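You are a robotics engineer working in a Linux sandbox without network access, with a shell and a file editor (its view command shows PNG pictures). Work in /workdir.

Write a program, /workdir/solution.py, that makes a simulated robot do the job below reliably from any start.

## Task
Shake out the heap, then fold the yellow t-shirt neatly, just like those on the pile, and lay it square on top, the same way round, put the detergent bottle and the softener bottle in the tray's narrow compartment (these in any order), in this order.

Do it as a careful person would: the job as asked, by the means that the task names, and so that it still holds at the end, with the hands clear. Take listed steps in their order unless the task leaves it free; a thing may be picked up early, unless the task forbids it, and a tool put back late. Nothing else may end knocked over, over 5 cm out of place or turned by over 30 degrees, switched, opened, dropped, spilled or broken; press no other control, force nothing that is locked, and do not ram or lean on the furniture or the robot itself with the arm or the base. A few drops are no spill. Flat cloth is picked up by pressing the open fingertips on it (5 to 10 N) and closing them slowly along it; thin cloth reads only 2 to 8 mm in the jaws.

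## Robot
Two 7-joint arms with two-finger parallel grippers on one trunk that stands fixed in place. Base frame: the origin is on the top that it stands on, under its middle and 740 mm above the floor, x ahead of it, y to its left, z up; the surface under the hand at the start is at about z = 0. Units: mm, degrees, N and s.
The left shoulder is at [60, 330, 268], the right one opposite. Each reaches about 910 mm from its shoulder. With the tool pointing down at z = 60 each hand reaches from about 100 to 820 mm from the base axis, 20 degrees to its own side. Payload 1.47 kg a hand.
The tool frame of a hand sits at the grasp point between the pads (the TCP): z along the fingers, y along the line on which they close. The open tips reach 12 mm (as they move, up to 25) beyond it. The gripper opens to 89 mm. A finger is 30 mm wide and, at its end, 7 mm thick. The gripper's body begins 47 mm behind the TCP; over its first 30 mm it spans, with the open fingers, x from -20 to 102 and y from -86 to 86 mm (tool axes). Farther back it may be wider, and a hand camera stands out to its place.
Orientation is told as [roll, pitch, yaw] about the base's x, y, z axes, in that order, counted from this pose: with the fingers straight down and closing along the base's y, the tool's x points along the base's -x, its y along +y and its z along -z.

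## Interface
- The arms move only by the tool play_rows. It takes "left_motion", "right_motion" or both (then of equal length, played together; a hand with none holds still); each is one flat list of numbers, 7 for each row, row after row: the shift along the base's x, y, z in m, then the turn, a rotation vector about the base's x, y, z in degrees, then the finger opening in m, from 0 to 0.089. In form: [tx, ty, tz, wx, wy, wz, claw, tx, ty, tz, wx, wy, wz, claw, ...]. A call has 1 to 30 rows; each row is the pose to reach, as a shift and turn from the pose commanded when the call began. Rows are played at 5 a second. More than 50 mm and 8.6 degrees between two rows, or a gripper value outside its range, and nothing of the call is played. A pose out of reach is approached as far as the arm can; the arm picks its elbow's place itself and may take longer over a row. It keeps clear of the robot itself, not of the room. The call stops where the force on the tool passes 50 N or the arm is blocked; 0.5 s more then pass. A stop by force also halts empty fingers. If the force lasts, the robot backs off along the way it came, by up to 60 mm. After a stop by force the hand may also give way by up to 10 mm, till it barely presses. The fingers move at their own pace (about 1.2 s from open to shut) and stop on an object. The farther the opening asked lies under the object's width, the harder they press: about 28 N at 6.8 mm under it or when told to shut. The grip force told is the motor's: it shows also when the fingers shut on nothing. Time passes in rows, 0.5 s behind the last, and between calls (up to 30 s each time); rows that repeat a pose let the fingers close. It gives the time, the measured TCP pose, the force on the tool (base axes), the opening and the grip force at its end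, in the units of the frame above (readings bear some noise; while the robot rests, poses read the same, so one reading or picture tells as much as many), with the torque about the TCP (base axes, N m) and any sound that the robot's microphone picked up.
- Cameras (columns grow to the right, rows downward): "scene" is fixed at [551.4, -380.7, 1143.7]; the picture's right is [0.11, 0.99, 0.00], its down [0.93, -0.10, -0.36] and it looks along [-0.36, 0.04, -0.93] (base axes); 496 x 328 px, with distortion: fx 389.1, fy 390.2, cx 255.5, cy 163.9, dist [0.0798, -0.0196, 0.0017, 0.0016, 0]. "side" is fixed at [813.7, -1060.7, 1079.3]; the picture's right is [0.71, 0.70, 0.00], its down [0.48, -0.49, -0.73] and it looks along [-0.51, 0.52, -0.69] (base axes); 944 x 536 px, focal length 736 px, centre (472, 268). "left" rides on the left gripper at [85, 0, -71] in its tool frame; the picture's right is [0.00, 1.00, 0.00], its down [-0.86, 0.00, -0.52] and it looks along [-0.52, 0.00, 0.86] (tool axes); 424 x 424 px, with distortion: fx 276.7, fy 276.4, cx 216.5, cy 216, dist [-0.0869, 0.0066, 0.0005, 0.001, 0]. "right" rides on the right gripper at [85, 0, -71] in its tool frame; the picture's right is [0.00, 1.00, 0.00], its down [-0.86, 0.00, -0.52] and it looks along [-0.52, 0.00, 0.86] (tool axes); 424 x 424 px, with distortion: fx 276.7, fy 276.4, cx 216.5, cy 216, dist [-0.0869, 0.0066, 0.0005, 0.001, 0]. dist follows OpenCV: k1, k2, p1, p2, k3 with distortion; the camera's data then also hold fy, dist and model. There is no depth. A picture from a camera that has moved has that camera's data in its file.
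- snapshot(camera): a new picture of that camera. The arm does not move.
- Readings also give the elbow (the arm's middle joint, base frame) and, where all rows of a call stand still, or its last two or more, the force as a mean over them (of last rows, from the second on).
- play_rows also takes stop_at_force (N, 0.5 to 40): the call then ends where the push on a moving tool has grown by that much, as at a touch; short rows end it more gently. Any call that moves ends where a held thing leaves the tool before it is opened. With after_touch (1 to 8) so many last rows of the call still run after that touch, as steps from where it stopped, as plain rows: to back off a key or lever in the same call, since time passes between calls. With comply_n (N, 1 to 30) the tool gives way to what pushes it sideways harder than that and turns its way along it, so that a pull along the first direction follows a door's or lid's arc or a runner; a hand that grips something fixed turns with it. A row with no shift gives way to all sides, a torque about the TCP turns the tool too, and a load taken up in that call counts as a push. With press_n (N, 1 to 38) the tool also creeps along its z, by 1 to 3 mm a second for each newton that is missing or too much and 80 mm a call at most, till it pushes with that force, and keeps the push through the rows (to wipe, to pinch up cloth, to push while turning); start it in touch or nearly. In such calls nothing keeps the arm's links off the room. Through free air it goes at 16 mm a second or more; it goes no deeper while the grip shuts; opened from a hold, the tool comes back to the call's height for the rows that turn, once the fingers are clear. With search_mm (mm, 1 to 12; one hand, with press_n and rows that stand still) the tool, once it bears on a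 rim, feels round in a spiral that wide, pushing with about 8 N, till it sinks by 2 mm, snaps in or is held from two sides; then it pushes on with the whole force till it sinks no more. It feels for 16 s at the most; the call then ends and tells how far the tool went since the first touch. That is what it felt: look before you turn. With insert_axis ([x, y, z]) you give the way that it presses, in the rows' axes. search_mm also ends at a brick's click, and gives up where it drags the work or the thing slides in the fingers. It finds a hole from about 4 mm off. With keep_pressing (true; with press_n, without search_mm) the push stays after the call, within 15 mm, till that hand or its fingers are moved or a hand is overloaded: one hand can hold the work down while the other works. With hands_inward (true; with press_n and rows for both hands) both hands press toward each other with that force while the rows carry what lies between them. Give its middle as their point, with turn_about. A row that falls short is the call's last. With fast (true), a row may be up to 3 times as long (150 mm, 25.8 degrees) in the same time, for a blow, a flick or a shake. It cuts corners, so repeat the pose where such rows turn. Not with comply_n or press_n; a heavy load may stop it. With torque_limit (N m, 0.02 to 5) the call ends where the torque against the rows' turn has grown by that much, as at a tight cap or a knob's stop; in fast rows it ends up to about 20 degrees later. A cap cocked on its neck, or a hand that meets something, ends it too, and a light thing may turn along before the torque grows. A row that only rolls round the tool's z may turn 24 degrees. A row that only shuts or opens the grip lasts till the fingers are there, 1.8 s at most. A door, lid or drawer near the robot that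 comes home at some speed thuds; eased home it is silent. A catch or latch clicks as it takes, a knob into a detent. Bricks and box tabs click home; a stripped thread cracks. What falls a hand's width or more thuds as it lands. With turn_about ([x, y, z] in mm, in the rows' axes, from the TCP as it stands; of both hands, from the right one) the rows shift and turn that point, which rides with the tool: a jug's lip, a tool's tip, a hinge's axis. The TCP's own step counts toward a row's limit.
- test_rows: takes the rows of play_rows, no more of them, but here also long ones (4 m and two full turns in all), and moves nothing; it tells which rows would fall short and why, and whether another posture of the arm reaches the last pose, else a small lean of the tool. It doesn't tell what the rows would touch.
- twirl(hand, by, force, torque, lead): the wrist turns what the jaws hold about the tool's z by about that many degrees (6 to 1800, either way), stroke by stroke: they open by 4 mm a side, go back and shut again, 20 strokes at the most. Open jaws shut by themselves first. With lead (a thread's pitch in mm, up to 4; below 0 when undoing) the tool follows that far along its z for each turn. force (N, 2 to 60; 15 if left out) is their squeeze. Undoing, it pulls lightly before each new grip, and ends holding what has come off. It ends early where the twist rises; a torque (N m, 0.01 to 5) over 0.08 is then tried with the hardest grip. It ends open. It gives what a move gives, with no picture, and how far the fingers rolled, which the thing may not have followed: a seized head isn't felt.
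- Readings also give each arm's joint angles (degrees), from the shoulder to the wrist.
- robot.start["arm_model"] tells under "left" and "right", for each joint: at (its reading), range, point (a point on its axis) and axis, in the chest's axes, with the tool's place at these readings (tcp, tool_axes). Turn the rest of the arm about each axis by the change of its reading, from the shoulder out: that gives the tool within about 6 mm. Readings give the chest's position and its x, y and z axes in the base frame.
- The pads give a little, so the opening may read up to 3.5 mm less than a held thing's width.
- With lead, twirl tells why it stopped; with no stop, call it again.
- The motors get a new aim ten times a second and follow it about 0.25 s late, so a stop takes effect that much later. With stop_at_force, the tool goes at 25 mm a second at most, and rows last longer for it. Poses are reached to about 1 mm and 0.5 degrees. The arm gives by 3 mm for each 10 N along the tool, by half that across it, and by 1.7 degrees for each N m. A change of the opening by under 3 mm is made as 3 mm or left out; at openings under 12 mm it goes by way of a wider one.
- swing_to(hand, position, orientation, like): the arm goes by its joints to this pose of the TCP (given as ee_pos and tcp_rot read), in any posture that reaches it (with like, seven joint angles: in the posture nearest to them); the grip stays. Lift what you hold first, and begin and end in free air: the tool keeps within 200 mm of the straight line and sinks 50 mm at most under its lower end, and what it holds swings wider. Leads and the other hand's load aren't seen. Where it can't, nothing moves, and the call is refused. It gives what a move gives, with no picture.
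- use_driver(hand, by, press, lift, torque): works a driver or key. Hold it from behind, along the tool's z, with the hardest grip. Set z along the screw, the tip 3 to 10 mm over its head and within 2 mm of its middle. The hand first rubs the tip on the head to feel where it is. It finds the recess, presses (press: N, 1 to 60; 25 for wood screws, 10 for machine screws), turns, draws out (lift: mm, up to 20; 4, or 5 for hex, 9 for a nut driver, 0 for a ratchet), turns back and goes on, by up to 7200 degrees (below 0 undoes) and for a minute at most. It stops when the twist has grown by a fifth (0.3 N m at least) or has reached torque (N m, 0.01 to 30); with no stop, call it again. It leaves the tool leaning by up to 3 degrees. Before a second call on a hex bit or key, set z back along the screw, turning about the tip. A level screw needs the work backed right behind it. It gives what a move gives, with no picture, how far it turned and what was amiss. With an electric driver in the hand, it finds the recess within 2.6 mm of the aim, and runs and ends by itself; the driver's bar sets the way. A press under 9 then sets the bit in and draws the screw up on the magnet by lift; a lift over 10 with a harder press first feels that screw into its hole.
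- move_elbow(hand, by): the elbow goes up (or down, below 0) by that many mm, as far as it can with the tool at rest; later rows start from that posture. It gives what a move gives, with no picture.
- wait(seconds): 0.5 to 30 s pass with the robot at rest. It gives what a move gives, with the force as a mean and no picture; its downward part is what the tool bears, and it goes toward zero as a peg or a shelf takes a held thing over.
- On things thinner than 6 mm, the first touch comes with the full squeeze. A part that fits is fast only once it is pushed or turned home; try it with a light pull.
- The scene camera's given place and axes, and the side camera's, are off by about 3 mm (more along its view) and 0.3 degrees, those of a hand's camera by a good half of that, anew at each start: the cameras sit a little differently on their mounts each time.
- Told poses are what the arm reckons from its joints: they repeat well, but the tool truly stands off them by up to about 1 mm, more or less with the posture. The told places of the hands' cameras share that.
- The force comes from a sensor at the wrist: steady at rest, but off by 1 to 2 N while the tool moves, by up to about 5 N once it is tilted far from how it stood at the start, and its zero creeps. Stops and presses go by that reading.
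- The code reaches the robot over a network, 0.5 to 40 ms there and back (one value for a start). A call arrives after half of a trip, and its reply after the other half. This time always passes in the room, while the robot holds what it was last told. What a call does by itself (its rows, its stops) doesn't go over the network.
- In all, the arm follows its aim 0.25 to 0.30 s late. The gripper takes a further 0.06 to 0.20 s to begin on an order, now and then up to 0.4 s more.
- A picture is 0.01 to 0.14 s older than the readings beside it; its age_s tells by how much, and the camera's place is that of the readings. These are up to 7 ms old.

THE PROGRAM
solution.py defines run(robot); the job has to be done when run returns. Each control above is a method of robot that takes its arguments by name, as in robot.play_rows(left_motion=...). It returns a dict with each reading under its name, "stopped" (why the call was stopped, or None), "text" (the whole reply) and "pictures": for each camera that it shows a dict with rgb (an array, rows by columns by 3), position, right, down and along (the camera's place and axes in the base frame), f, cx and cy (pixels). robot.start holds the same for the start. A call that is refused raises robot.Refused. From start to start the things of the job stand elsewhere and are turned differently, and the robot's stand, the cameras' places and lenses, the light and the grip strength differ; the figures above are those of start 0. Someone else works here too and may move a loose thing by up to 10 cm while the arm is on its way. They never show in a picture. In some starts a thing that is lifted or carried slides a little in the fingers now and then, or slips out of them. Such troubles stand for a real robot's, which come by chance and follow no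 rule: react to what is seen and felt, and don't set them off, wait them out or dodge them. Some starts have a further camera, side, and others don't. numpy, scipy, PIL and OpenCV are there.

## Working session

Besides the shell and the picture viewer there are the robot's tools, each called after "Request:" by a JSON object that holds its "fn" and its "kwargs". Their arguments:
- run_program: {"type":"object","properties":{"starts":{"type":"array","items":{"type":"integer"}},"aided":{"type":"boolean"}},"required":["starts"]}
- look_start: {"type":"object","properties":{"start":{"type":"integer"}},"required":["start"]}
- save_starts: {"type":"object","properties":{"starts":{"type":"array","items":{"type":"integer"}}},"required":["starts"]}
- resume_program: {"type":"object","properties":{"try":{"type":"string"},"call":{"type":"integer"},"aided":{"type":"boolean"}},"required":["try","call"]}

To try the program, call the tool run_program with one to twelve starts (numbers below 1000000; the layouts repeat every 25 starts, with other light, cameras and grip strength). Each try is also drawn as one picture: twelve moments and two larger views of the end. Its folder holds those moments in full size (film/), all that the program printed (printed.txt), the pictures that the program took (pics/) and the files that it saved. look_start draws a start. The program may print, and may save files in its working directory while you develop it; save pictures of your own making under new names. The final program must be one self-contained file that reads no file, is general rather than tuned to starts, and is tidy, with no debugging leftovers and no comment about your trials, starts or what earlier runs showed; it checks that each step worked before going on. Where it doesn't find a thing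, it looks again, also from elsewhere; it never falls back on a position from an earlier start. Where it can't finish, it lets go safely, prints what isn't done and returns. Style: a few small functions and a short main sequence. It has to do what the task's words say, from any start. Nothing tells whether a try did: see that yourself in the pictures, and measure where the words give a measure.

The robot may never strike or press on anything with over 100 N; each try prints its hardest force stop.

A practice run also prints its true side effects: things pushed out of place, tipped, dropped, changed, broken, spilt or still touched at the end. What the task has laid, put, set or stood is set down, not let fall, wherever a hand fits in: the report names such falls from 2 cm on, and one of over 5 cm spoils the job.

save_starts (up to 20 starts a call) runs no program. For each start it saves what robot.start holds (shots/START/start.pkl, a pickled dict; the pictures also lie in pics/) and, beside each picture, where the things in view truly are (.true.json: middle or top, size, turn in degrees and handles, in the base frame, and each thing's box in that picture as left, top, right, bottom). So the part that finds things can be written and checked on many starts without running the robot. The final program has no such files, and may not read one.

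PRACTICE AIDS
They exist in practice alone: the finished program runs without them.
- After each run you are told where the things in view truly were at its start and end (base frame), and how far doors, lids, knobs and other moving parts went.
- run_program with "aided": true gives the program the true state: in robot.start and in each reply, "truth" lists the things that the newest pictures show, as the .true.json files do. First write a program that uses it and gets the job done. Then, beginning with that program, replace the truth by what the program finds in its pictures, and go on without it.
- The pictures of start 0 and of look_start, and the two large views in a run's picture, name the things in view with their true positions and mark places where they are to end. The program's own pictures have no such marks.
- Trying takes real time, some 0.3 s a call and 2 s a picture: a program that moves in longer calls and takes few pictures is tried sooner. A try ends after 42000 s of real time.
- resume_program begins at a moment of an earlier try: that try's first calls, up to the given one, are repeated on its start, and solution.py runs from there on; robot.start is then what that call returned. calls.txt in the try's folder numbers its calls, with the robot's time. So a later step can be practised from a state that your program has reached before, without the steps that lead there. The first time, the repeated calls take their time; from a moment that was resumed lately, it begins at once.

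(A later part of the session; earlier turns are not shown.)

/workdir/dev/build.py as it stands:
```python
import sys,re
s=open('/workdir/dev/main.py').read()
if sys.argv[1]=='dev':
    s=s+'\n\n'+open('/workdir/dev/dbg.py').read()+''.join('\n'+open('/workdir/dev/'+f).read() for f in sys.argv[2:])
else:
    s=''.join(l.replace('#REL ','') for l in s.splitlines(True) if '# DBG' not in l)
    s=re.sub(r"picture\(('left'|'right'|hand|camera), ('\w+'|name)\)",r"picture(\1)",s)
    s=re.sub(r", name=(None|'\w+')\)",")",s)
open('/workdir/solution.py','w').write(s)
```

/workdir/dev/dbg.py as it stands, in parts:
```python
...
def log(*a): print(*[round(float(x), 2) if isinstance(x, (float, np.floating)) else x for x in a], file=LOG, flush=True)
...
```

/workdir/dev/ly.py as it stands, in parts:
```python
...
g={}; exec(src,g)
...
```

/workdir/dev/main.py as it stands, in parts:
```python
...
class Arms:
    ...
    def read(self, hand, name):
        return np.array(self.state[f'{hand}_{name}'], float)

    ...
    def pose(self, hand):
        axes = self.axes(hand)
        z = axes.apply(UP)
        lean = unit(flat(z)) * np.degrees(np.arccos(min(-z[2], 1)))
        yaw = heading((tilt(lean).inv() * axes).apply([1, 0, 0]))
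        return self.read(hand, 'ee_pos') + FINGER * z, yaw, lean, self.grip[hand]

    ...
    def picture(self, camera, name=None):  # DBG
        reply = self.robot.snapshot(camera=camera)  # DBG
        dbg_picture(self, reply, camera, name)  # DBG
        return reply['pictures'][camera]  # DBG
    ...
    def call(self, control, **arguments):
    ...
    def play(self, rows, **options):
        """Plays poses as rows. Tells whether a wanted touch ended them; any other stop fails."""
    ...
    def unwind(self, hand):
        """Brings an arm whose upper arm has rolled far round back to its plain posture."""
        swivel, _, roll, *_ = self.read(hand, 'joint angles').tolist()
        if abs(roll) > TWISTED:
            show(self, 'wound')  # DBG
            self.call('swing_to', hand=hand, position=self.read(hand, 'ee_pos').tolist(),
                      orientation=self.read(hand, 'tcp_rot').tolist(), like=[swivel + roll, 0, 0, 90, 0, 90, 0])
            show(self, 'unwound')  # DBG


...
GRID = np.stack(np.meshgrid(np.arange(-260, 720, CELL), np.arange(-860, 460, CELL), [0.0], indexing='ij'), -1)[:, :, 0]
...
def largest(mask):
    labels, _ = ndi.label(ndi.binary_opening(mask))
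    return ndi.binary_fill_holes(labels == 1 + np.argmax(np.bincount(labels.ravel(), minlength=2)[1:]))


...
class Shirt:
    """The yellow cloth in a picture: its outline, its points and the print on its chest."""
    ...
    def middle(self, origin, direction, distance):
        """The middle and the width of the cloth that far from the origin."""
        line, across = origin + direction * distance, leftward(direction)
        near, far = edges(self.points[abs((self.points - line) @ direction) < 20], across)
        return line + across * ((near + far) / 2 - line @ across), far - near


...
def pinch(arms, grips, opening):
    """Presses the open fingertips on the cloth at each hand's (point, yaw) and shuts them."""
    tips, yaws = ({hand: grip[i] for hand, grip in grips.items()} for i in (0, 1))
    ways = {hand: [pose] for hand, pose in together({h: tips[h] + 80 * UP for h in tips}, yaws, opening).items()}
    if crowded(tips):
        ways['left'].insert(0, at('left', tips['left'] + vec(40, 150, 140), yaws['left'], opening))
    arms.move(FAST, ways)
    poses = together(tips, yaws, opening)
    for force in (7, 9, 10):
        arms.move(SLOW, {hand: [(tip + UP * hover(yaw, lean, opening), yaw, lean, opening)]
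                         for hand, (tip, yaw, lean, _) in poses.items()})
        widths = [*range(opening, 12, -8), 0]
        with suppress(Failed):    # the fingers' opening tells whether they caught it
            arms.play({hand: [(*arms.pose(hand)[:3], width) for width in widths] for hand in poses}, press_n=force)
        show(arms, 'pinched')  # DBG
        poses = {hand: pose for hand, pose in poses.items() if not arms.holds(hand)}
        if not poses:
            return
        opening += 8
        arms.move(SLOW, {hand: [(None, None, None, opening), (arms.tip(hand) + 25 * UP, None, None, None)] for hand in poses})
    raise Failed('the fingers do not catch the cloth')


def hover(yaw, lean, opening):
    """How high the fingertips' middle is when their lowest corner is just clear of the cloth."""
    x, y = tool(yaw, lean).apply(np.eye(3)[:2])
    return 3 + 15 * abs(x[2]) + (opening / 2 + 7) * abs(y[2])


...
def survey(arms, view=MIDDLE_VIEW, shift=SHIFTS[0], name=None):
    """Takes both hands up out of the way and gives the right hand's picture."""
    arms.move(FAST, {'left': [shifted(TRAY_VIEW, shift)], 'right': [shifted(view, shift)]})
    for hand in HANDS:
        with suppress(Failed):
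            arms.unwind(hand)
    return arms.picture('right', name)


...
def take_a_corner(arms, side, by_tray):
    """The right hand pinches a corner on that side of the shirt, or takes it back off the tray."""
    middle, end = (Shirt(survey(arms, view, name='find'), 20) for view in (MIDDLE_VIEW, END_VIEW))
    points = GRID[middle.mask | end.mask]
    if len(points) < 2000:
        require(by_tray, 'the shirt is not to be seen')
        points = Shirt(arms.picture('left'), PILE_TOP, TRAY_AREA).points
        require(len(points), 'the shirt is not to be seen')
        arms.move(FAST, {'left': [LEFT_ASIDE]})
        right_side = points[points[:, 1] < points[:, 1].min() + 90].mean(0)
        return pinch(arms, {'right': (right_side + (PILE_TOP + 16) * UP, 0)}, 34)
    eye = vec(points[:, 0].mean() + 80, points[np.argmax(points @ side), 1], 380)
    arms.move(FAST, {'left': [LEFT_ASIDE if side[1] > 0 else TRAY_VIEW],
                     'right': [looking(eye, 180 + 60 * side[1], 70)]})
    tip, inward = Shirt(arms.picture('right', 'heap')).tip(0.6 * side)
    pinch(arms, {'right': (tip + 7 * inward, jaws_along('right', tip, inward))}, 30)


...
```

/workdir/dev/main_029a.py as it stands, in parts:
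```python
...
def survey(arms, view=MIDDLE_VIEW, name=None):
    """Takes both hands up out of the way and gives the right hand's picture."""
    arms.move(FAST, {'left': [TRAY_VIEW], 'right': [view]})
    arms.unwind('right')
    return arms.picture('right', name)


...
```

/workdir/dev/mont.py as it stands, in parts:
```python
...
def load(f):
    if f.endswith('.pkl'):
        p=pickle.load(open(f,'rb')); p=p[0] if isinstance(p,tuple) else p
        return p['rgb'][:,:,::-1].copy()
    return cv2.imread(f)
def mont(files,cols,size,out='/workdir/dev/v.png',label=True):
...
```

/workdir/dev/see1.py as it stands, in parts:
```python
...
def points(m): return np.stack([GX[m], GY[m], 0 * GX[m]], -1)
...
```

```bash
cd /workdir/dev; cat > f423.py <<'E'
from ly import *
ims=[]
for n in ('find3','find4','heap2'):
    p,_=pickle.load(open(f'/workdir/runs/032_start423/{n}.pkl','rb'))
    s=g['Shirt'](p,20); print(n,len(s.points),s.points.mean(0) if len(s.points) else 0)
    im=p['rgb'][:,:,::-1].copy()
    for u in g['project'](p,s.points[::7]+[0,0,20]).astype(int): cv2.circle(im,tuple(map(int,u)),1,(255,0,0),-1)
    ims.append(im)
mont(ims,3,424)
E
python3 f423.py
```

```text
find3 1858 [368.38213132 -34.75349839   0.        ]
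find4 274 [ 546.40145985 -652.8540146     0.        ]
heap2 309 [ 550.11003236 -620.73786408    0.        ]
```

View /workdir/dev/v.png

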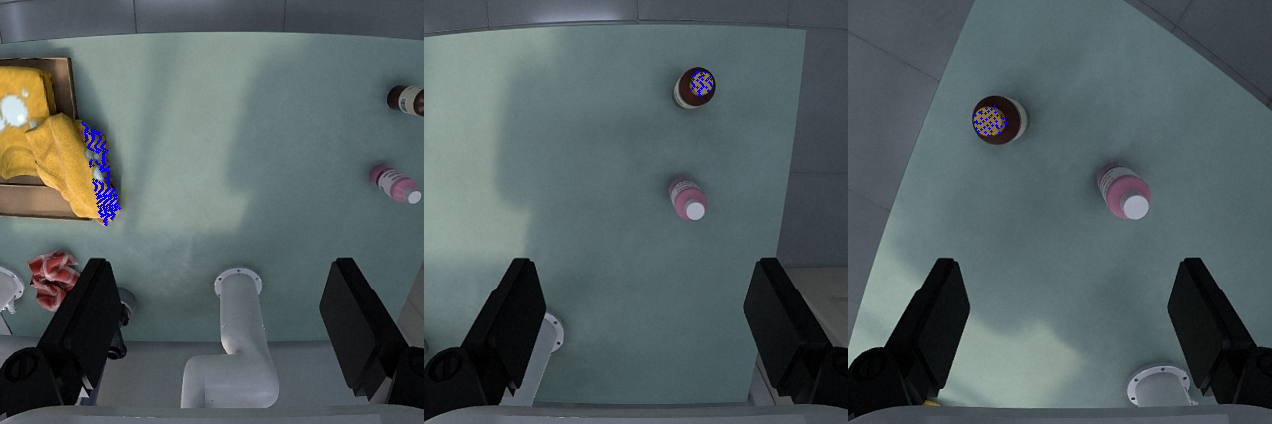

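```bash
cd /workdir/runs; for r in 011 012 013 014 015 016 017 018 019 020 021 022 024 025 026 027 028 032; do n=0; for d in ${r}_start*; do [ -f $d/printed.txt ] || continue; n=$((n+1)); f=$(grep -m1 -E "Starting the shirt|Not done" $d/printed.txt | grep -v practice | cut -c1-110); [ -n "$f" ] && echo "   $d $f"; done; echo "$r: $n"; done 2>/dev/null; grep -c "MOVED" 02[578]_*/log.txt 032*/log.txt | head -0; python3 - <<'E'
import glob,ast,numpy as np,re
for f in sorted(glob.glob('/workdir/runs/0[123]*_start*/log.txt')):
    T=[(l.split()[1],np.array(ast.literal_eval(l[l.index('['):l.index('{')].strip()))) for l in open(f) if l.startswith(('TRUTH find','TRUTH heap'))][:3]
    for (a,p),(b,q) in zip(T,T[1:]):
        d=np.linalg.norm((p-q)[:,:2],axis=1).mean()
        if d>8: print(f[14:26],a,b,round(d))
E
```

```text
   011_start51 Starting the shirt again: the shirt does not lie square on the pile
   011_start52 Not done: putting the softener bottle in the tray (too many attempts failed)
   011_start54 Not done: putting the softener bottle in the tray (too many attempts failed)
   011_start57 Starting the shirt again: the hem does not show
   011_start58 Not done: putting the detergent bottle in the tray (too many attempts failed)
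011: 12
   012_start62 Not done: the softener bottle and the detergent bottle could not be put in the tray
   012_start71 Not done: the softener bottle and the detergent bottle could not be put in the tray
012: 12
   013_start91 Not done: the softener bottle and the detergent bottle could not be put in the tray
013: 12
014: 1
   015_start104 Not done: the softener bottle could not be put in the tray
015: 12
016: 0
017: 0
018: 0
019: 0
   020_start131 Starting the shirt again: the front of the shirt does not show
   020_start134 Not done: the softener bottle could not be put in the tray
020: 12
021: 1
022: 1
024: 12
   025_start131 Starting the shirt again: the controller broke the call off; the robot may have moved
025: 12
026: 12
   027_start326 Starting the shirt again: the front of the shirt does not show
   027_start334 Starting the shirt again: the controller broke the call off; the robot may have moved
027: 12
028: 12
032: 12
```

```bash
cd /workdir/dev; python3 - <<'E'
s=open('main.py').read()
def rep(a,b):
    global s
    assert s.count(a)==1,(s.count(a),a)
    s=s.replace(a,b)
rep('''        widths = [*range(opening, 12, -8), 0]
        with suppress(Failed):    # the fingers' opening tells whether they caught it
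            arms.play({hand: [(*arms.pose(hand)[:3], width) for width in widths] for hand in poses}, press_n=force)
''','''        gather(arms, poses, range(opening, 12, -8), force)
        for hand in poses:
            gather(arms, [hand], [0], force)
''')
rep('''def hover(yaw, lean, opening):''','''def gather(arms, hands, openings, force):
    """Closes the fingers along the cloth while they press on it."""
    with suppress(Failed):    # their opening tells afterwards whether they caught it
        arms.play({hand: [(*arms.pose(hand)[:3], opening) for opening in openings] for hand in hands}, press_n=force)


def hover(yaw, lean, opening):''')
rep("points = GRID[middle.mask | end.mask]","points = GRID[largest(middle.mask | end.mask)]")
rep('''    tip, inward = Shirt(arms.picture('right', 'heap'))''','''    arms.unwind('right')
    tip, inward = Shirt(arms.picture('right', 'heap'))''')
rep('''            self.call('swing_to', hand=hand, position=self.read(hand, 'ee_pos').tolist(),
                      orientation=self.read(hand, 'tcp_rot').tolist(), like=[swivel + roll, 0, 0, 90, 0, 90, 0])
''','''            with suppress(Failed):    # where it cannot, the arm stays as it is
                self.call('swing_to', hand=hand, position=self.read(hand, 'ee_pos').tolist(),
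                          orientation=self.read(hand, 'tcp_rot').tolist(), like=[swivel + roll, 0, 0, 90, 0, 90, 0])
''')
rep('''        with suppress(Failed):
            arms.unwind(hand)
''','''        arms.unwind(hand)
''')
open('main.py','w').write(s)
E
cat > un.py <<'E'
from ly import *
for d in sorted(glob.glob('/workdir/runs/0[23][2578]_start*')):
    try: m,e=(g['Shirt'](pickle.load(open(f'{d}/{n}.pkl','rb'))[0],20).mask for n in ('find','find2'))
    except Exception as x: continue
    G=g['GRID']; out=[]
    for M in (m|e,g['largest'](m|e)):
        P=G[M]; out.append((len(P),round(P[:,0].mean()),round(P[:,1].min())))
    if max(abs(out[0][1]-out[1][1]),abs(out[0][2]-out[1][2]))>3 or out[1][0]<4000: print(d[14:],m.sum(),e.sum(),out)
print(out)
E
python3 un.py; python3 build.py dev; timeout 400 python3 fake3.py 0 2>&1 | tail -4
```

```text
[(8461, 41, -698), (8461, 41, -698)]
call 64 ['stack:710', 'fold_shirt:754'] near 0 11 parts 5.0 4.0 [323. -22. 209.] [488.   7. 209.]
call 66 ['let_go:541', 'stack:711'] near 3 17 parts 9.0 7.0 [296. 225. 234.] [458. 203. 213.]
swing {'hand': 'right', 'position': [413.1, -560.0, 391.7], 'orientation': [0.0, 13.0, -180.0], 'like': [-27.999999999999996, 0, 0, 90, 0, 90, 0]}
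  time 207 calls 142
```

```bash
cd /workdir/dev; python3 build.py rel; cp ../solution.py rel_035.py; cp main.py main_035.py; cd ..; grep -nE "DBG|REL|log\(|show\(|side_view|dbg_|pickle|open\(|truth|name='" solution.py; python3 - <<'E'
import ast,re,collections,builtins
s=open('/workdir/solution.py').read(); t=ast.parse(s)
defs=set(); 
for n in t.body:
    if isinstance(n,(ast.FunctionDef,ast.ClassDef)): defs.add(n.name)
    elif isinstance(n,ast.Assign):
        for x in ast.walk(n):
            if isinstance(x,ast.Name) and isinstance(x.ctx,ast.Store): defs.add(x.id)
loads=collections.Counter(x.id for x in ast.walk(t) if isinstance(x,ast.Name) and isinstance(x.ctx,ast.Load))
print('unused',[d for d in defs if not loads[d]])
stores={x.id for x in ast.walk(t) if isinstance(x,ast.Name) and isinstance(x.ctx,ast.Store)}|{a.arg for a in ast.walk(t) if isinstance(a,ast.arg)}|defs|set(dir(builtins))
print('undefined',[n for n in loads if n not in stores])
print('max line',max(map(len,s.split('\n'))),'lines',s.count('\n'))
E
sed -n '/^def pinch/,/^def hover/p;/^def survey/,/^def round_base/p;/^def look_around/,/^def look_closely/p;/^def stand_up(/,$p' solution.py
```

```text
337:    r, g, b = np.moveaxis(np.log((from_above(picture, height) + 4) / table_colour(picture)), -1, 0)
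unused ['run']
undefined ['np', 'norm', 'Rot', 'cv2', 'ndi', 'suppress', 'refusal', 'unseen']
max line 145 lines 879
def pinch(arms, grips, opening):
    """Presses the open fingertips on the cloth at each hand's (point, yaw) and shuts them."""
    tips, yaws = ({hand: grip[i] for hand, grip in grips.items()} for i in (0, 1))
    ways = {hand: [pose] for hand, pose in together({h: tips[h] + 80 * UP for h in tips}, yaws, opening).items()}
    if crowded(tips):
        ways['left'].insert(0, at('left', tips['left'] + vec(40, 150, 140), yaws['left'], opening))
    arms.move(FAST, ways)
    poses = together(tips, yaws, opening)
    for force in (7, 9, 10):
        arms.move(SLOW, {hand: [(tip + UP * hover(yaw, lean, opening), yaw, lean, opening)]
                         for hand, (tip, yaw, lean, _) in poses.items()})
        gather(arms, poses, range(opening, 12, -8), force)
        for hand in poses:
            gather(arms, [hand], [0], force)
        poses = {hand: pose for hand, pose in poses.items() if not arms.holds(hand)}
        if not poses:
            return
        opening += 8
        arms.move(SLOW, {hand: [(None, None, None, opening), (arms.tip(hand) + 25 * UP, None, None, None)] for hand in poses})
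    raise Failed('the fingers do not catch the cloth')


def gather(arms, hands, openings, force):
    """Closes the fingers along the cloth while they press on it."""
    with suppress(Failed):    # their opening tells afterwards whether they caught it
        arms.play({hand: [(*arms.pose(hand)[:3], opening) for opening in openings] for hand in hands}, press_n=force)


def hover(yaw, lean, opening):
def survey(arms, view=MIDDLE_VIEW, shift=SHIFTS[0]):
    """Takes both hands up out of the way and gives the right hand's picture."""
    arms.move(FAST, {'left': [shifted(TRAY_VIEW, shift)], 'right': [shifted(view, shift)]})
    for hand in HANDS:
        arms.unwind(hand)
    return arms.picture('right')


def look_at_tray(arms, find, *arguments):
    """What `find` makes of the left hand's picture of the tray, looking from elsewhere if need be."""
    for shift in SHIFTS:
        if norm(arms.tip('left') - TRAY_VIEW[0] - shift) > 30:
            arms.move(FAST, {'left': [shifted(TRAY_VIEW, shift)]})
        try:
            return find(arms.picture('left'), *arguments)
        except Failed as unseen:
            problem = unseen
    raise problem


def take_a_corner(arms, side, by_tray):
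    """The right hand pinches a corner on that side of the shirt, or takes it back off the tray."""
    middle, end = (Shirt(survey(arms, view), 20) for view in (MIDDLE_VIEW, END_VIEW))
    points = GRID[largest(middle.mask | end.mask)]
    if len(points) < 2000:
        require(by_tray, 'the shirt is not to be seen')
        points = Shirt(arms.picture('left'), PILE_TOP, TRAY_AREA).points
        require(len(points), 'the shirt is not to be seen')
        arms.move(FAST, {'left': [LEFT_ASIDE]})
        right_side = points[points[:, 1] < points[:, 1].min() + 90].mean(0)
        return pinch(arms, {'right': (right_side + (PILE_TOP + 16) * UP, 0)}, 34)
    eye = vec(points[:, 0].mean() + 80, points[np.argmax(points @ side), 1], 380)
    arms.move(FAST, {'left': [LEFT_ASIDE if side[1] > 0 else TRAY_VIEW],
                     'right': [looking(eye, 180 + 60 * side[1], 70)]})
    arms.unwind('right')
    tip, inward = Shirt(arms.picture('right')).tip(0.6 * side)
    pinch(arms, {'right': (tip + 7 * inward, jaws_along('right', tip, inward))}, 30)


def round_base(start, end, radius, height):
def look_around(arms, shift):
    """Three pictures that cover the table, and the feet of the bottles that they show standing."""
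    pictures = [survey(arms, END_VIEW, shift), arms.picture('left'), survey(arms, MIDDLE_VIEW, shift)]
    best = {name: ranked(pictures, find_standing, name)[0] for name in BOTTLES}
    return pictures, {name: foot for name, (score, foot) in best.items() if score > 0.5}


def ranked(pictures, find, name):
    """What `find` tells of that bottle in each picture, the best fit first."""
    return sorted((find(picture, name, TABLE) for picture in pictures), key=lambda fit: -fit[0])


def look_closely(arms, name, place, radius):
def stand_up(arms, name, place):
    """Looks straight down at the bottle. If it lies, stands it on the free table and says so."""
    make_room(arms, place)
    arms.move(FAST, {'right': [looking(place + 400 * UP, heading(SHOULDER['right'] - place), 85)]})
    picture, region = arms.picture('right'), norm(GRID - place, axis=-1) < 120
    score, middle, axis = find_lying(picture, name, region)
    if score < max(0.48, find_standing(picture, name, region)[0] - 0.3):
        return False
    high, low = (at('right', middle + z * UP, heading(axis), BOTTLE_WIDTH + 28, -20 * axis) for z in (ABOVE_BOTTLE + 35, 11))
    arms.move(FAST, {'right': [high, (middle + 65 * UP, *low[1:])]})
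    if arms.move(SLOW, {'right': [low]}, stop_at_force=6):
        arms.move(SLOW, {'right': [(arms.tip('right') + 5 * UP, None, None, None)]})
    grip_bottle(arms)
    turn = [(FREE_SPOT + z * UP, 120, lean * toward(120), None) for z, lean in ((60, -20), (100, 70))]
    arms.move(SLOW, {'right': [(middle + 45 * UP, None, None, None), *turn]})
    set_down(arms)
    return True


def stand_up_fallen(arms, pictures, feet):
    """Looks wherever a bottle seems to lie, stands up the first that does and gives its name."""
    for name in BOTTLES:
        for score, place, _ in ranked(pictures, find_lying, name):
            if score > (0.45 if name in feet else 0.15) and stand_up(arms, name, place):
                return name
    return None


def stow_bottles(arms):
    """Stands both bottles in the narrow compartment, always the one nearer to it first."""
    waiting, slots, mishaps = set(BOTTLES), [28, -62], 0
    for _ in range(BOTTLE_ATTEMPTS):
        try:
            pictures, feet = look_around(arms, SHIFTS[mishaps // 2 % len(SHIFTS)])
            fallen = (mishaps or waiting - set(feet)) and stand_up_fallen(arms, pictures, feet)
            if fallen:
                waiting.add(fallen)
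                continue
            require(waiting & set(feet), 'no bottle is to be seen')
            name = max(waiting & set(feet), key=lambda name: feet[name][1] + 0.3 * feet[name][0])
            take_bottle(arms, name, feet.pop(name), feet.values())
            stand_in_tray(arms, name, slots[-len(waiting)])
            waiting.remove(name)
            mishaps = 0
        except Failed as problem:
            print('Going for a bottle again:', problem)
            mishaps += 1
            if arms.tip('right')[2] < ABOVE_BOTTLE:
                with suppress(Failed):
                    set_down(arms)
        if not waiting:
            return
    raise Failed(f'the {" and the ".join(waiting)} could not be put in the tray')


def run(robot):
    arms = Arms(robot)
    for step in (fold_shirt, stow_bottles, survey):
        try:
            step(arms)
        except Failed as problem:
            print('Not done:', problem)
```

Request:
{"fn": "run_program", "kwargs": {"starts": [512,513,514,515,516,517,518,519,520,521,522,523]}}

```text
start 512: the program ran to its end; ended at 262 s after 139 calls; force stops 0; side effects: none; picture: runs/035_start512/film.png
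truly, at the start (base frame, mm): yellow t-shirt middle [67.0, -582.0, 32.0], its own corners (two of the hem, then the upper outer ends) [[146.0, -591.0, 1.0], [73.0, -586.0, 1.0], [36.0, -476.0, 1.0], [108.0, -667.0, 1.0]], the middle of its top edge [-11.0, -544.0, 5.0], 21% lying open; detergent bottle middle [547.0, -660.0, 64.0], turned 115.0 degrees; tray's narrow compartment top [318.0, 131.0, 4.0], turned 89.0 degrees; softener bottle middle [439.0, -646.0, 64.0], turned 105.0 degrees; folded yellow t-shirt middle [489.0, 130.0, 35.0], turned 89.0 degrees; brown offer tray middle [446.0, 129.0, 8.0], turned 89.0 degrees; folded yellow t-shirt middle [483.0, 130.0, 14.0], turned 88.0 degrees
truly, at the end (base frame, mm): yellow t-shirt middle [502.0, 130.0, 57.0], its own corners (two of the hem, then the upper outer ends) [[424.0, 137.0, 47.0], [409.0, 163.0, 47.0], [485.0, 136.0, 60.0], [474.0, 187.0, 47.0]], the middle of its top edge [387.0, 131.0, 50.0], 27% lying open; detergent bottle middle [321.0, 157.0, 68.0], turned -146.0 degrees; tray's narrow compartment top [318.0, 131.0, 4.0], turned 89.0 degrees; softener bottle middle [319.0, 65.0, 68.0], turned -76.0 degrees; folded yellow t-shirt middle [490.0, 130.0, 35.0], turned 90.0 degrees; folded yellow t-shirt middle [483.0, 130.0, 14.0], turned 88.0 degrees; brown offer tray middle [446.0, 129.0, 8.0], turned 89.0 degrees

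start 513: the program ran to its end; ended at 293 s after 157 calls; force stops 0; side effects: none; picture: runs/035_start513/film.png
truly, at the start (base frame, mm): yellow t-shirt middle [64.0, -555.0, 32.0], its own corners (two of the hem, then the upper outer ends) [[143.0, -554.0, 1.0], [70.0, -559.0, 1.0], [19.0, -454.0, 1.0], [115.0, -635.0, 1.0]], the middle of its top edge [-19.0, -528.0, 5.0], 21% lying open; detergent bottle middle [519.0, -629.0, 64.0], turned 78.0 degrees; tray's narrow compartment top [292.0, 148.0, 4.0], turned 90.0 degrees; softener bottle middle [437.0, -654.0, 64.0], turned 102.0 degrees; folded yellow t-shirt middle [463.0, 150.0, 35.0], turned 91.0 degrees; folded yellow t-shirt middle [456.0, 149.0, 14.0], turned 90.0 degrees; brown offer tray middle [420.0, 148.0, 8.0], turned 90.0 degrees
truly, at the end (base frame, mm): yellow t-shirt middle [477.0, 151.0, 58.0], its own corners (two of the hem, then the upper outer ends) [[389.0, 138.0, 47.0], [390.0, 157.0, 47.0], [458.0, 140.0, 58.0], [449.0, 212.0, 47.0]], the middle of its top edge [361.0, 148.0, 53.0], 27% lying open; detergent bottle middle [295.0, 178.0, 68.0], turned 152.0 degrees; tray's narrow compartment top [292.0, 148.0, 4.0], turned 90.0 degrees; softener bottle middle [294.0, 84.0, 68.0], turned -80.0 degrees; folded yellow t-shirt middle [464.0, 150.0, 35.0], turned 91.0 degrees; folded yellow t-shirt middle [457.0, 149.0, 14.0], turned 90.0 degrees; brown offer tray middle [420.0, 148.0, 8.0], turned 90.0 degrees
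Going for a bottle again: stopped in row 7 (right hand): the held thing left the tool; the commanded pose is now the measured one

start 514: the program ran to its end; ended at 258 s after 142 calls; force stops 0; side effects: none; picture: runs/035_start514/film.png
truly, at the start (base frame, mm): yellow t-shirt middle [50.0, -668.0, 32.0], its own corners (two of the hem, then the upper outer ends) [[129.0, -660.0, 1.0], [57.0, -671.0, 1.0], [-3.0, -570.0, 1.0], [108.0, -742.0, 1.0]], the middle of its top edge [-34.0, -647.0, 5.0], 21% lying open; detergent bottle middle [514.0, -625.0, 64.0], turned 119.0 degrees; tray's narrow compartment top [292.0, 181.0, 4.0], turned 81.0 degrees; softener bottle middle [374.0, -626.0, 64.0], turned 81.0 degrees; folded yellow t-shirt middle [461.0, 156.0, 35.0], turned 81.0 degrees; folded yellow t-shirt middle [455.0, 163.0, 14.0], turned 80.0 degrees; brown offer tray middle [419.0, 161.0, 8.0], turned 81.0 degrees
truly, at the end (base frame, mm): yellow t-shirt middle [468.0, 156.0, 57.0], its own corners (two of the hem, then the upper outer ends) [[375.0, 155.0, 47.0], [393.0, 172.0, 47.0], [445.0, 151.0, 59.0], [445.0, 222.0, 47.0]], the middle of its top edge [357.0, 175.0, 47.0], 27% lying open; detergent bottle middle [294.0, 206.0, 68.0], turned -70.0 degrees; tray's narrow compartment top [292.0, 181.0, 4.0], turned 81.0 degrees; softener bottle middle [280.0, 116.0, 68.0], turned -108.0 degrees; folded yellow t-shirt middle [462.0, 156.0, 35.0], turned 81.0 degrees; folded yellow t-shirt middle [456.0, 162.0, 14.0], turned 80.0 degrees; brown offer tray middle [419.0, 161.0, 8.0], turned 81.0 degrees
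truly, parts that move: door lever turns from 0 (shut) to 40 (open) degrees: -0 at the start, -0 to -0 on the way, -0 at the end

start 515: the program ran to its end; ended at 263 s after 139 calls; force stops 0; side effects: none; picture: runs/035_start515/film.png
truly, at the start (base frame, mm): yellow t-shirt middle [-14.0, -550.0, 32.0], its own corners (two of the hem, then the upper outer ends) [[65.0, -556.0, 1.0], [-8.0, -554.0, 1.0], [-49.0, -445.0, 1.0], [29.0, -634.0, 1.0]], the middle of its top edge [-94.0, -515.0, 5.0], 20% lying open; detergent bottle middle [428.0, -649.0, 64.0], turned 116.0 degrees; tray's narrow compartment top [201.0, 198.0, 4.0], turned 83.0 degrees; softener bottle middle [313.0, -628.0, 64.0], turned 65.0 degrees; folded yellow t-shirt middle [372.0, 178.0, 35.0], turned 83.0 degrees; folded yellow t-shirt middle [366.0, 183.0, 14.0], turned 82.0 degrees; brown offer tray middle [329.0, 182.0, 8.0], turned 83.0 degrees
truly, at the end (base frame, mm): yellow t-shirt middle [383.0, 173.0, 58.0], its own corners (two of the hem, then the upper outer ends) [[288.0, 174.0, 47.0], [285.0, 187.0, 47.0], [367.0, 156.0, 56.0], [376.0, 238.0, 47.0]], the middle of its top edge [271.0, 182.0, 62.0], 27% lying open; detergent bottle middle [204.0, 223.0, 68.0], turned -151.0 degrees; tray's narrow compartment top [202.0, 198.0, 4.0], turned 83.0 degrees; softener bottle middle [192.0, 130.0, 68.0], turned -123.0 degrees; folded yellow t-shirt middle [372.0, 178.0, 35.0], turned 83.0 degrees; folded yellow t-shirt middle [366.0, 183.0, 14.0], turned 82.0 degrees; brown offer tray middle [329.0, 182.0, 8.0], turned 83.0 degrees

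start 516: the program ran to its end; ended at 301 s after 155 calls; force stops 0; side effects: none; picture: runs/035_start516/film.png
truly, at the start (base frame, mm): yellow t-shirt middle [104.0, -542.0, 32.0], its own corners (two of the hem, then the upper outer ends) [[182.0, -560.0, 1.0], [110.0, -547.0, 1.0], [85.0, -433.0, 1.0], [135.0, -632.0, 1.0]], the middle of its top edge [30.0, -496.0, 5.0], 20% lying open; detergent bottle middle [473.0, -647.0, 64.0], turned 81.0 degrees; tray's narrow compartment top [300.0, 199.0, 4.0], turned 78.0 degrees; softener bottle middle [394.0, -626.0, 64.0], turned 97.0 degrees; folded yellow t-shirt middle [468.0, 166.0, 35.0], turned 79.0 degrees; folded yellow t-shirt middle [462.0, 172.0, 14.0], turned 78.0 degrees; brown offer tray middle [425.0, 173.0, 8.0], turned 78.0 degrees
truly, at the end (base frame, mm): yellow t-shirt middle [480.0, 168.0, 57.0], its own corners (two of the hem, then the upper outer ends) [[398.0, 191.0, 47.0], [396.0, 199.0, 47.0], [462.0, 139.0, 54.0], [460.0, 235.0, 47.0]], the middle of its top edge [371.0, 195.0, 59.0], 27% lying open; detergent bottle middle [292.0, 142.0, 68.0], turned -110.0 degrees; tray's narrow compartment top [300.0, 199.0, 4.0], turned 78.0 degrees; softener bottle middle [309.0, 227.0, 68.0], turned -168.0 degrees; folded yellow t-shirt middle [469.0, 166.0, 35.0], turned 79.0 degrees; folded yellow t-shirt middle [463.0, 172.0, 14.0], turned 78.0 degrees; brown offer tray middle [426.0, 173.0, 8.0], turned 78.0 degrees

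start 517: the program ran to its end; ended at 287 s after 159 calls; force stops 0; side effects: none; picture: runs/035_start517/film.png
truly, at the start (base frame, mm): yellow t-shirt middle [-13.0, -577.0, 32.0], its own corners (two of the hem, then the upper outer ends) [[64.0, -558.0, 1.0], [-6.0, -579.0, 1.0], [-80.0, -489.0, 1.0], [55.0, -642.0, 1.0]], the middle of its top edge [-100.0, -570.0, 5.0], 20% lying open; detergent bottle middle [419.0, -639.0, 64.0], turned 86.0 degrees; tray's narrow compartment top [197.0, 158.0, 4.0], turned 80.0 degrees; softener bottle middle [310.0, -633.0, 64.0], turned 92.0 degrees; folded yellow t-shirt middle [367.0, 130.0, 35.0], turned 81.0 degrees; folded yellow t-shirt middle [361.0, 137.0, 14.0], turned 80.0 degrees; brown offer tray middle [324.0, 136.0, 8.0], turned 80.0 degrees
truly, at the end (base frame, mm): yellow t-shirt middle [383.0, 134.0, 57.0], its own corners (two of the hem, then the upper outer ends) [[297.0, 142.0, 47.0], [303.0, 151.0, 47.0], [356.0, 134.0, 63.0], [375.0, 204.0, 47.0]], the middle of its top edge [266.0, 137.0, 47.0], 27% lying open; detergent bottle middle [203.0, 189.0, 68.0], turned 169.0 degrees; tray's narrow compartment top [198.0, 158.0, 4.0], turned 80.0 degrees; softener bottle middle [190.0, 102.0, 68.0], turned 89.0 degrees; folded yellow t-shirt middle [367.0, 130.0, 35.0], turned 81.0 degrees; folded yellow t-shirt middle [361.0, 137.0, 14.0], turned 80.0 degrees; brown offer tray middle [324.0, 136.0, 8.0], turned 80.0 degrees
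Going for a bottle again: stopped in row 28 (right hand): the held thing left the tool; the commanded pose is now the measured one

start 518: the program ran to its end; ended at 310 s after 158 calls; force stops 0; side effects: none; picture: runs/035_start518/film.png
truly, at the start (base frame, mm): yellow t-shirt middle [-50.0, -646.0, 32.0], its own corners (two of the hem, then the upper outer ends) [[30.0, -647.0, 1.0], [-43.0, -650.0, 1.0], [-92.0, -544.0, 1.0], [0.0, -727.0, 1.0]], the middle of its top edge [-132.0, -617.0, 5.0], 21% lying open; detergent bottle middle [415.0, -653.0, 64.0], turned 84.0 degrees; tray's narrow compartment top [211.0, 171.0, 4.0], turned 88.0 degrees; softener bottle middle [262.0, -629.0, 64.0], turned 76.0 degrees; folded yellow t-shirt middle [383.0, 166.0, 35.0], turned 88.0 degrees; folded yellow t-shirt middle [376.0, 167.0, 14.0], turned 87.0 degrees; brown offer tray middle [340.0, 166.0, 8.0], turned 88.0 degrees
truly, at the end (base frame, mm): yellow t-shirt middle [402.0, 170.0, 57.0], its own corners (two of the hem, then the upper outer ends) [[299.0, 157.0, 47.0], [315.0, 171.0, 47.0], [397.0, 164.0, 62.0], [376.0, 232.0, 47.0]], the middle of its top edge [288.0, 174.0, 57.0], 27% lying open; detergent bottle middle [212.0, 202.0, 68.0], turned 29.0 degrees; tray's narrow compartment top [212.0, 171.0, 4.0], turned 88.0 degrees; softener bottle middle [206.0, 112.0, 68.0], turned -106.0 degrees; folded yellow t-shirt middle [384.0, 166.0, 35.0], turned 88.0 degrees; folded yellow t-shirt middle [377.0, 167.0, 14.0], turned 87.0 degrees; brown offer tray middle [340.0, 166.0, 8.0], turned 88.0 degrees
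Going for a bottle again: stopped in row 21 (right hand): the held thing left the tool; the commanded pose is now the measured one

start 519: the program ran to its end; ended at 273 s after 141 calls; force stops 0; side effects: none; picture: runs/035_start519/film.png
truly, at the start (base frame, mm): yellow t-shirt middle [48.0, -555.0, 32.0], its own corners (two of the hem, then the upper outer ends) [[124.0, -579.0, 1.0], [53.0, -560.0, 1.0], [37.0, -445.0, 1.0], [72.0, -646.0, 1.0]], the middle of its top edge [-23.0, -504.0, 5.0], 21% lying open; detergent bottle middle [524.0, -643.0, 64.0], turned 89.0 degrees; tray's narrow compartment top [292.0, 212.0, 4.0], turned 78.0 degrees; softener bottle middle [397.0, -650.0, 64.0], turned 87.0 degrees; folded yellow t-shirt middle [460.0, 178.0, 35.0], turned 78.0 degrees; folded yellow t-shirt middle [455.0, 183.0, 14.0], turned 77.0 degrees; brown offer tray middle [418.0, 185.0, 8.0], turned 78.0 degrees
truly, at the end (base frame, mm): yellow t-shirt middle [469.0, 177.0, 56.0], its own corners (two of the hem, then the upper outer ends) [[375.0, 179.0, 47.0], [396.0, 198.0, 47.0], [442.0, 161.0, 61.0], [455.0, 243.0, 47.0]], the middle of its top edge [355.0, 201.0, 48.0], 28% lying open; detergent bottle middle [295.0, 238.0, 68.0], turned 163.0 degrees; tray's narrow compartment top [293.0, 212.0, 4.0], turned 78.0 degrees; softener bottle middle [276.0, 152.0, 68.0], turned -108.0 degrees; folded yellow t-shirt middle [461.0, 177.0, 35.0], turned 78.0 degrees; folded yellow t-shirt middle [455.0, 183.0, 14.0], turned 77.0 degrees; brown offer tray middle [418.0, 185.0, 8.0], turned 78.0 degrees

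start 520: the program ran to its end; ended at 264 s after 144 calls; force stops 0; side effects: none; picture: runs/035_start520/film.png
truly, at the start (base frame, mm): yellow t-shirt middle [121.0, -663.0, 32.0], its own corners (two of the hem, then the upper outer ends) [[200.0, -655.0, 1.0], [128.0, -667.0, 1.0], [67.0, -567.0, 1.0], [180.0, -738.0, 1.0]], the middle of its top edge [36.0, -645.0, 5.0], 21% lying open; detergent bottle middle [483.0, -664.0, 64.0], turned 78.0 degrees; tray's narrow compartment top [293.0, 148.0, 4.0], turned 101.0 degrees; softener bottle middle [369.0, -638.0, 64.0], turned 101.0 degrees; folded yellow t-shirt middle [461.0, 183.0, 35.0], turned 101.0 degrees; folded yellow t-shirt middle [453.0, 175.0, 14.0], turned 100.0 degrees; brown offer tray middle [419.0, 173.0, 8.0], turned 101.0 degrees; door lever middle [-222.0, -1011.0, 281.0], turned to -0.0 degrees (shut 0.0, open 40.0)
truly, at the end (base frame, mm): yellow t-shirt middle [466.0, 188.0, 57.0], its own corners (two of the hem, then the upper outer ends) [[387.0, 168.0, 47.0], [392.0, 188.0, 52.0], [460.0, 172.0, 59.0], [423.0, 239.0, 47.0]], the middle of its top edge [353.0, 166.0, 47.0], 28% lying open; detergent bottle middle [283.0, 174.0, 68.0], turned -165.0 degrees; tray's narrow compartment top [293.0, 148.0, 4.0], turned 101.0 degrees; softener bottle middle [300.0, 84.0, 68.0], turned -69.0 degrees; folded yellow t-shirt middle [462.0, 183.0, 35.0], turned 101.0 degrees; folded yellow t-shirt middle [453.0, 175.0, 14.0], turned 100.0 degrees; brown offer tray middle [419.0, 173.0, 8.0], turned 101.0 degrees
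truly, parts that move: door lever turns from 0 (shut) to 40 (open) degrees: -0 at the start, -0 to -0 on the way, -0 at the end

start 521: the program ran to its end; ended at 273 s after 143 calls; force stops 0; side effects: none; picture: runs/035_start521/film.png
truly, at the start (base frame, mm): yellow t-shirt middle [1.0, -673.0, 32.0], its own corners (two of the hem, then the upper outer ends) [[79.0, -657.0, 1.0], [8.0, -675.0, 1.0], [-62.0, -582.0, 1.0], [67.0, -741.0, 1.0]], the middle of its top edge [-85.0, -662.0, 5.0], 21% lying open; detergent bottle middle [390.0, -649.0, 64.0], turned 88.0 degrees; tray's narrow compartment top [203.0, 187.0, 4.0], turned 84.0 degrees; softener bottle middle [320.0, -646.0, 64.0], turned 97.0 degrees; folded yellow t-shirt middle [374.0, 171.0, 35.0], turned 85.0 degrees; folded yellow t-shirt middle [368.0, 176.0, 14.0], turned 84.0 degrees; brown offer tray middle [331.0, 174.0, 8.0], turned 84.0 degrees
truly, at the end (base frame, mm): yellow t-shirt middle [383.0, 174.0, 57.0], its own corners (two of the hem, then the upper outer ends) [[266.0, 160.0, 47.0], [291.0, 184.0, 47.0], [362.0, 187.0, 52.0], [375.0, 237.0, 47.0]], the middle of its top edge [278.0, 177.0, 60.0], 26% lying open; detergent bottle middle [203.0, 219.0, 68.0], turned -177.0 degrees; tray's narrow compartment top [203.0, 187.0, 4.0], turned 84.0 degrees; softener bottle middle [193.0, 127.0, 68.0], turned -89.0 degrees; folded yellow t-shirt middle [375.0, 171.0, 35.0], turned 85.0 degrees; folded yellow t-shirt middle [368.0, 176.0, 14.0], turned 84.0 degrees; brown offer tray middle [331.0, 174.0, 8.0], turned 84.0 degrees

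start 522: the program ran to its end; ended at 280 s after 140 calls; force stops 0; side effects: none; picture: runs/035_start522/film.png
truly, at the start (base frame, mm): yellow t-shirt middle [-52.0, -649.0, 32.0], its own corners (two of the hem, then the upper outer ends) [[27.0, -654.0, 1.0], [-46.0, -653.0, 1.0], [-90.0, -545.0, 1.0], [-6.0, -732.0, 1.0]], the middle of its top edge [-133.0, -616.0, 5.0], 21% lying open; detergent bottle middle [411.0, -640.0, 64.0], turned 117.0 degrees; tray's narrow compartment top [208.0, 163.0, 4.0], turned 87.0 degrees; softener bottle middle [291.0, -636.0, 64.0], turned 87.0 degrees; folded yellow t-shirt middle [380.0, 155.0, 35.0], turned 87.0 degrees; folded yellow t-shirt middle [373.0, 157.0, 14.0], turned 86.0 degrees; brown offer tray middle [337.0, 156.0, 8.0], turned 87.0 degrees
truly, at the end (base frame, mm): yellow t-shirt middle [391.0, 157.0, 57.0], its own corners (two of the hem, then the upper outer ends) [[301.0, 148.0, 47.0], [315.0, 181.0, 48.0], [362.0, 150.0, 55.0], [364.0, 223.0, 47.0]], the middle of its top edge [276.0, 157.0, 47.0], 27% lying open; detergent bottle middle [209.0, 190.0, 68.0], turned -154.0 degrees; tray's narrow compartment top [208.0, 163.0, 4.0], turned 87.0 degrees; softener bottle middle [204.0, 99.0, 68.0], turned -97.0 degrees; folded yellow t-shirt middle [380.0, 155.0, 35.0], turned 87.0 degrees; folded yellow t-shirt middle [373.0, 157.0, 14.0], turned 86.0 degrees; brown offer tray middle [337.0, 156.0, 8.0], turned 87.0 degrees

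start 523: the program ran to its end; ended at 269 s after 143 calls; force stops 0; side effects: none; picture: runs/035_start523/film.png
truly, at the start (base frame, mm): yellow t-shirt middle [39.0, -615.0, 32.0], its own corners (two of the hem, then the upper outer ends) [[115.0, -593.0, 1.0], [46.0, -617.0, 1.0], [-31.0, -529.0, 1.0], [109.0, -678.0, 1.0]], the middle of its top edge [-48.0, -611.0, 5.0], 20% lying open; detergent bottle middle [529.0, -633.0, 64.0], turned 86.0 degrees; tray's narrow compartment top [309.0, 134.0, 4.0], turned 86.0 degrees; softener bottle middle [369.0, -632.0, 64.0], turned 106.0 degrees; folded yellow t-shirt middle [481.0, 125.0, 35.0], turned 87.0 degrees; folded yellow t-shirt middle [474.0, 127.0, 14.0], turned 86.0 degrees; brown offer tray middle [437.0, 126.0, 8.0], turned 86.0 degrees
truly, at the end (base frame, mm): yellow t-shirt middle [496.0, 126.0, 57.0], its own corners (two of the hem, then the upper outer ends) [[408.0, 118.0, 47.0], [432.0, 167.0, 54.0], [468.0, 118.0, 52.0], [476.0, 193.0, 47.0]], the middle of its top edge [381.0, 121.0, 47.0], 27% lying open; detergent bottle middle [310.0, 162.0, 68.0], turned -100.0 degrees; tray's narrow compartment top [309.0, 134.0, 4.0], turned 86.0 degrees; softener bottle middle [305.0, 72.0, 68.0], turned -78.0 degrees; folded yellow t-shirt middle [481.0, 125.0, 35.0], turned 87.0 degrees; folded yellow t-shirt middle [474.0, 127.0, 14.0], turned 86.0 degrees; brown offer tray middle [438.0, 126.0, 8.0], turned 86.0 degrees
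```

```bash
cd /workdir; cmp solution.py dev/rel_035.py && echo same; cat dev/endv2.py; python3 dev/endv2.py 035 512,513,514,515,516,517 3 520
```

```text
same
import sys,glob,json
from cam import *
from mont import mont
from scipy import ndimage as ndi
def pile(s):
    t=things(int(s)%25)['folded yellow t-shirt']; return np.array(t['centre'][:2],float), t['yaw']%180-90
def pic(f):
    p=json.load(open(f[:-4]+'.json')); p['rgb']=cv2.imread(f)[:,:,::-1].copy(); return p
def lastleft(run,s):
    fs=sorted(glob.glob(f'/workdir/runs/{run}_start{s}/pics/*_left.png'))
    good=[f for f in fs if np.linalg.norm(np.array(json.load(open(f[:-4]+'.json'))['position'])-[470,155,480])<40]
    return good
def view(run,s,which=-1,z=58,half=170,res=0.7):
    f=lastleft(run,s)[which]; p=pic(f)
    n=int(2*half/res)
    c,a=pile(s); g=np.array([np.cos(np.radians(a)),np.sin(np.radians(a))]); e=np.array([-g[1],g[0]])
    U,V=np.meshgrid(np.arange(n)*res-half,np.arange(n)*res-half,indexing='ij')
    P=np.dstack([c+U[...,None]*g+V[...,None]*e,np.full_like(U,z)])
    uv=np.nan_to_num(project(p,P),nan=-99).astype(np.float32)
    rgb=cv2.remap(p['rgb'],uv[...,0],uv[...,1],cv2.INTER_CUBIC)
    r,gg,b=np.moveaxis(cv2.GaussianBlur(rgb.astype(np.float32),(0,0),1.5),-1,0)
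    m=(b+2<0.28*(r+gg))&(gg>0.58*r)&(r>gg)
    lab,_=ndi.label(ndi.binary_opening(m,iterations=3)); m=ndi.binary_fill_holes(lab==1+np.argmax(np.bincount(lab.ravel())[1:]))
    print(s,f[-12:], 'along %.0f %.0f  across %.0f %.0f'%(U[m].min()+114.5,U[m].max()-114.5,V[m].min()+94.5,V[m].max()-94.5))
    im=rgb[:,:,::-1]
    im=np.clip(255*(im/np.percentile(im,99.5))**1.0,0,255).astype(np.uint8).copy()
    px=lambda u,v:(int((v+half)/res),int((u+half)/res))
    cv2.rectangle(im,px(-114.5,-94.5),px(114.5,94.5),(255,0,0),1); cv2.rectangle(im,px(-139.5,-119.5),px(139.5,119.5),(0,0,255),1)
    cv2.putText(im,f'{s} {f[-12:]}',(3,14),0,0.5,(255,255,255),1)
    return im
if __name__=='__main__':
    run,starts,cols,size=sys.argv[1:5]
    mont([view(run,s,res=340/int(size)) for s in starts.split(',')],int(cols),int(size))
512 161_left.png along 3 8  across 3 -0
513 181_left.png along 8 13  across -0 -4
514 166_left.png along -4 2  across 2 2
515 161_left.png along -1 3  across -4 -3
516 178_left.png along -1 3  across 10 6
517 182_left.png along -2 11  across 12 4
```

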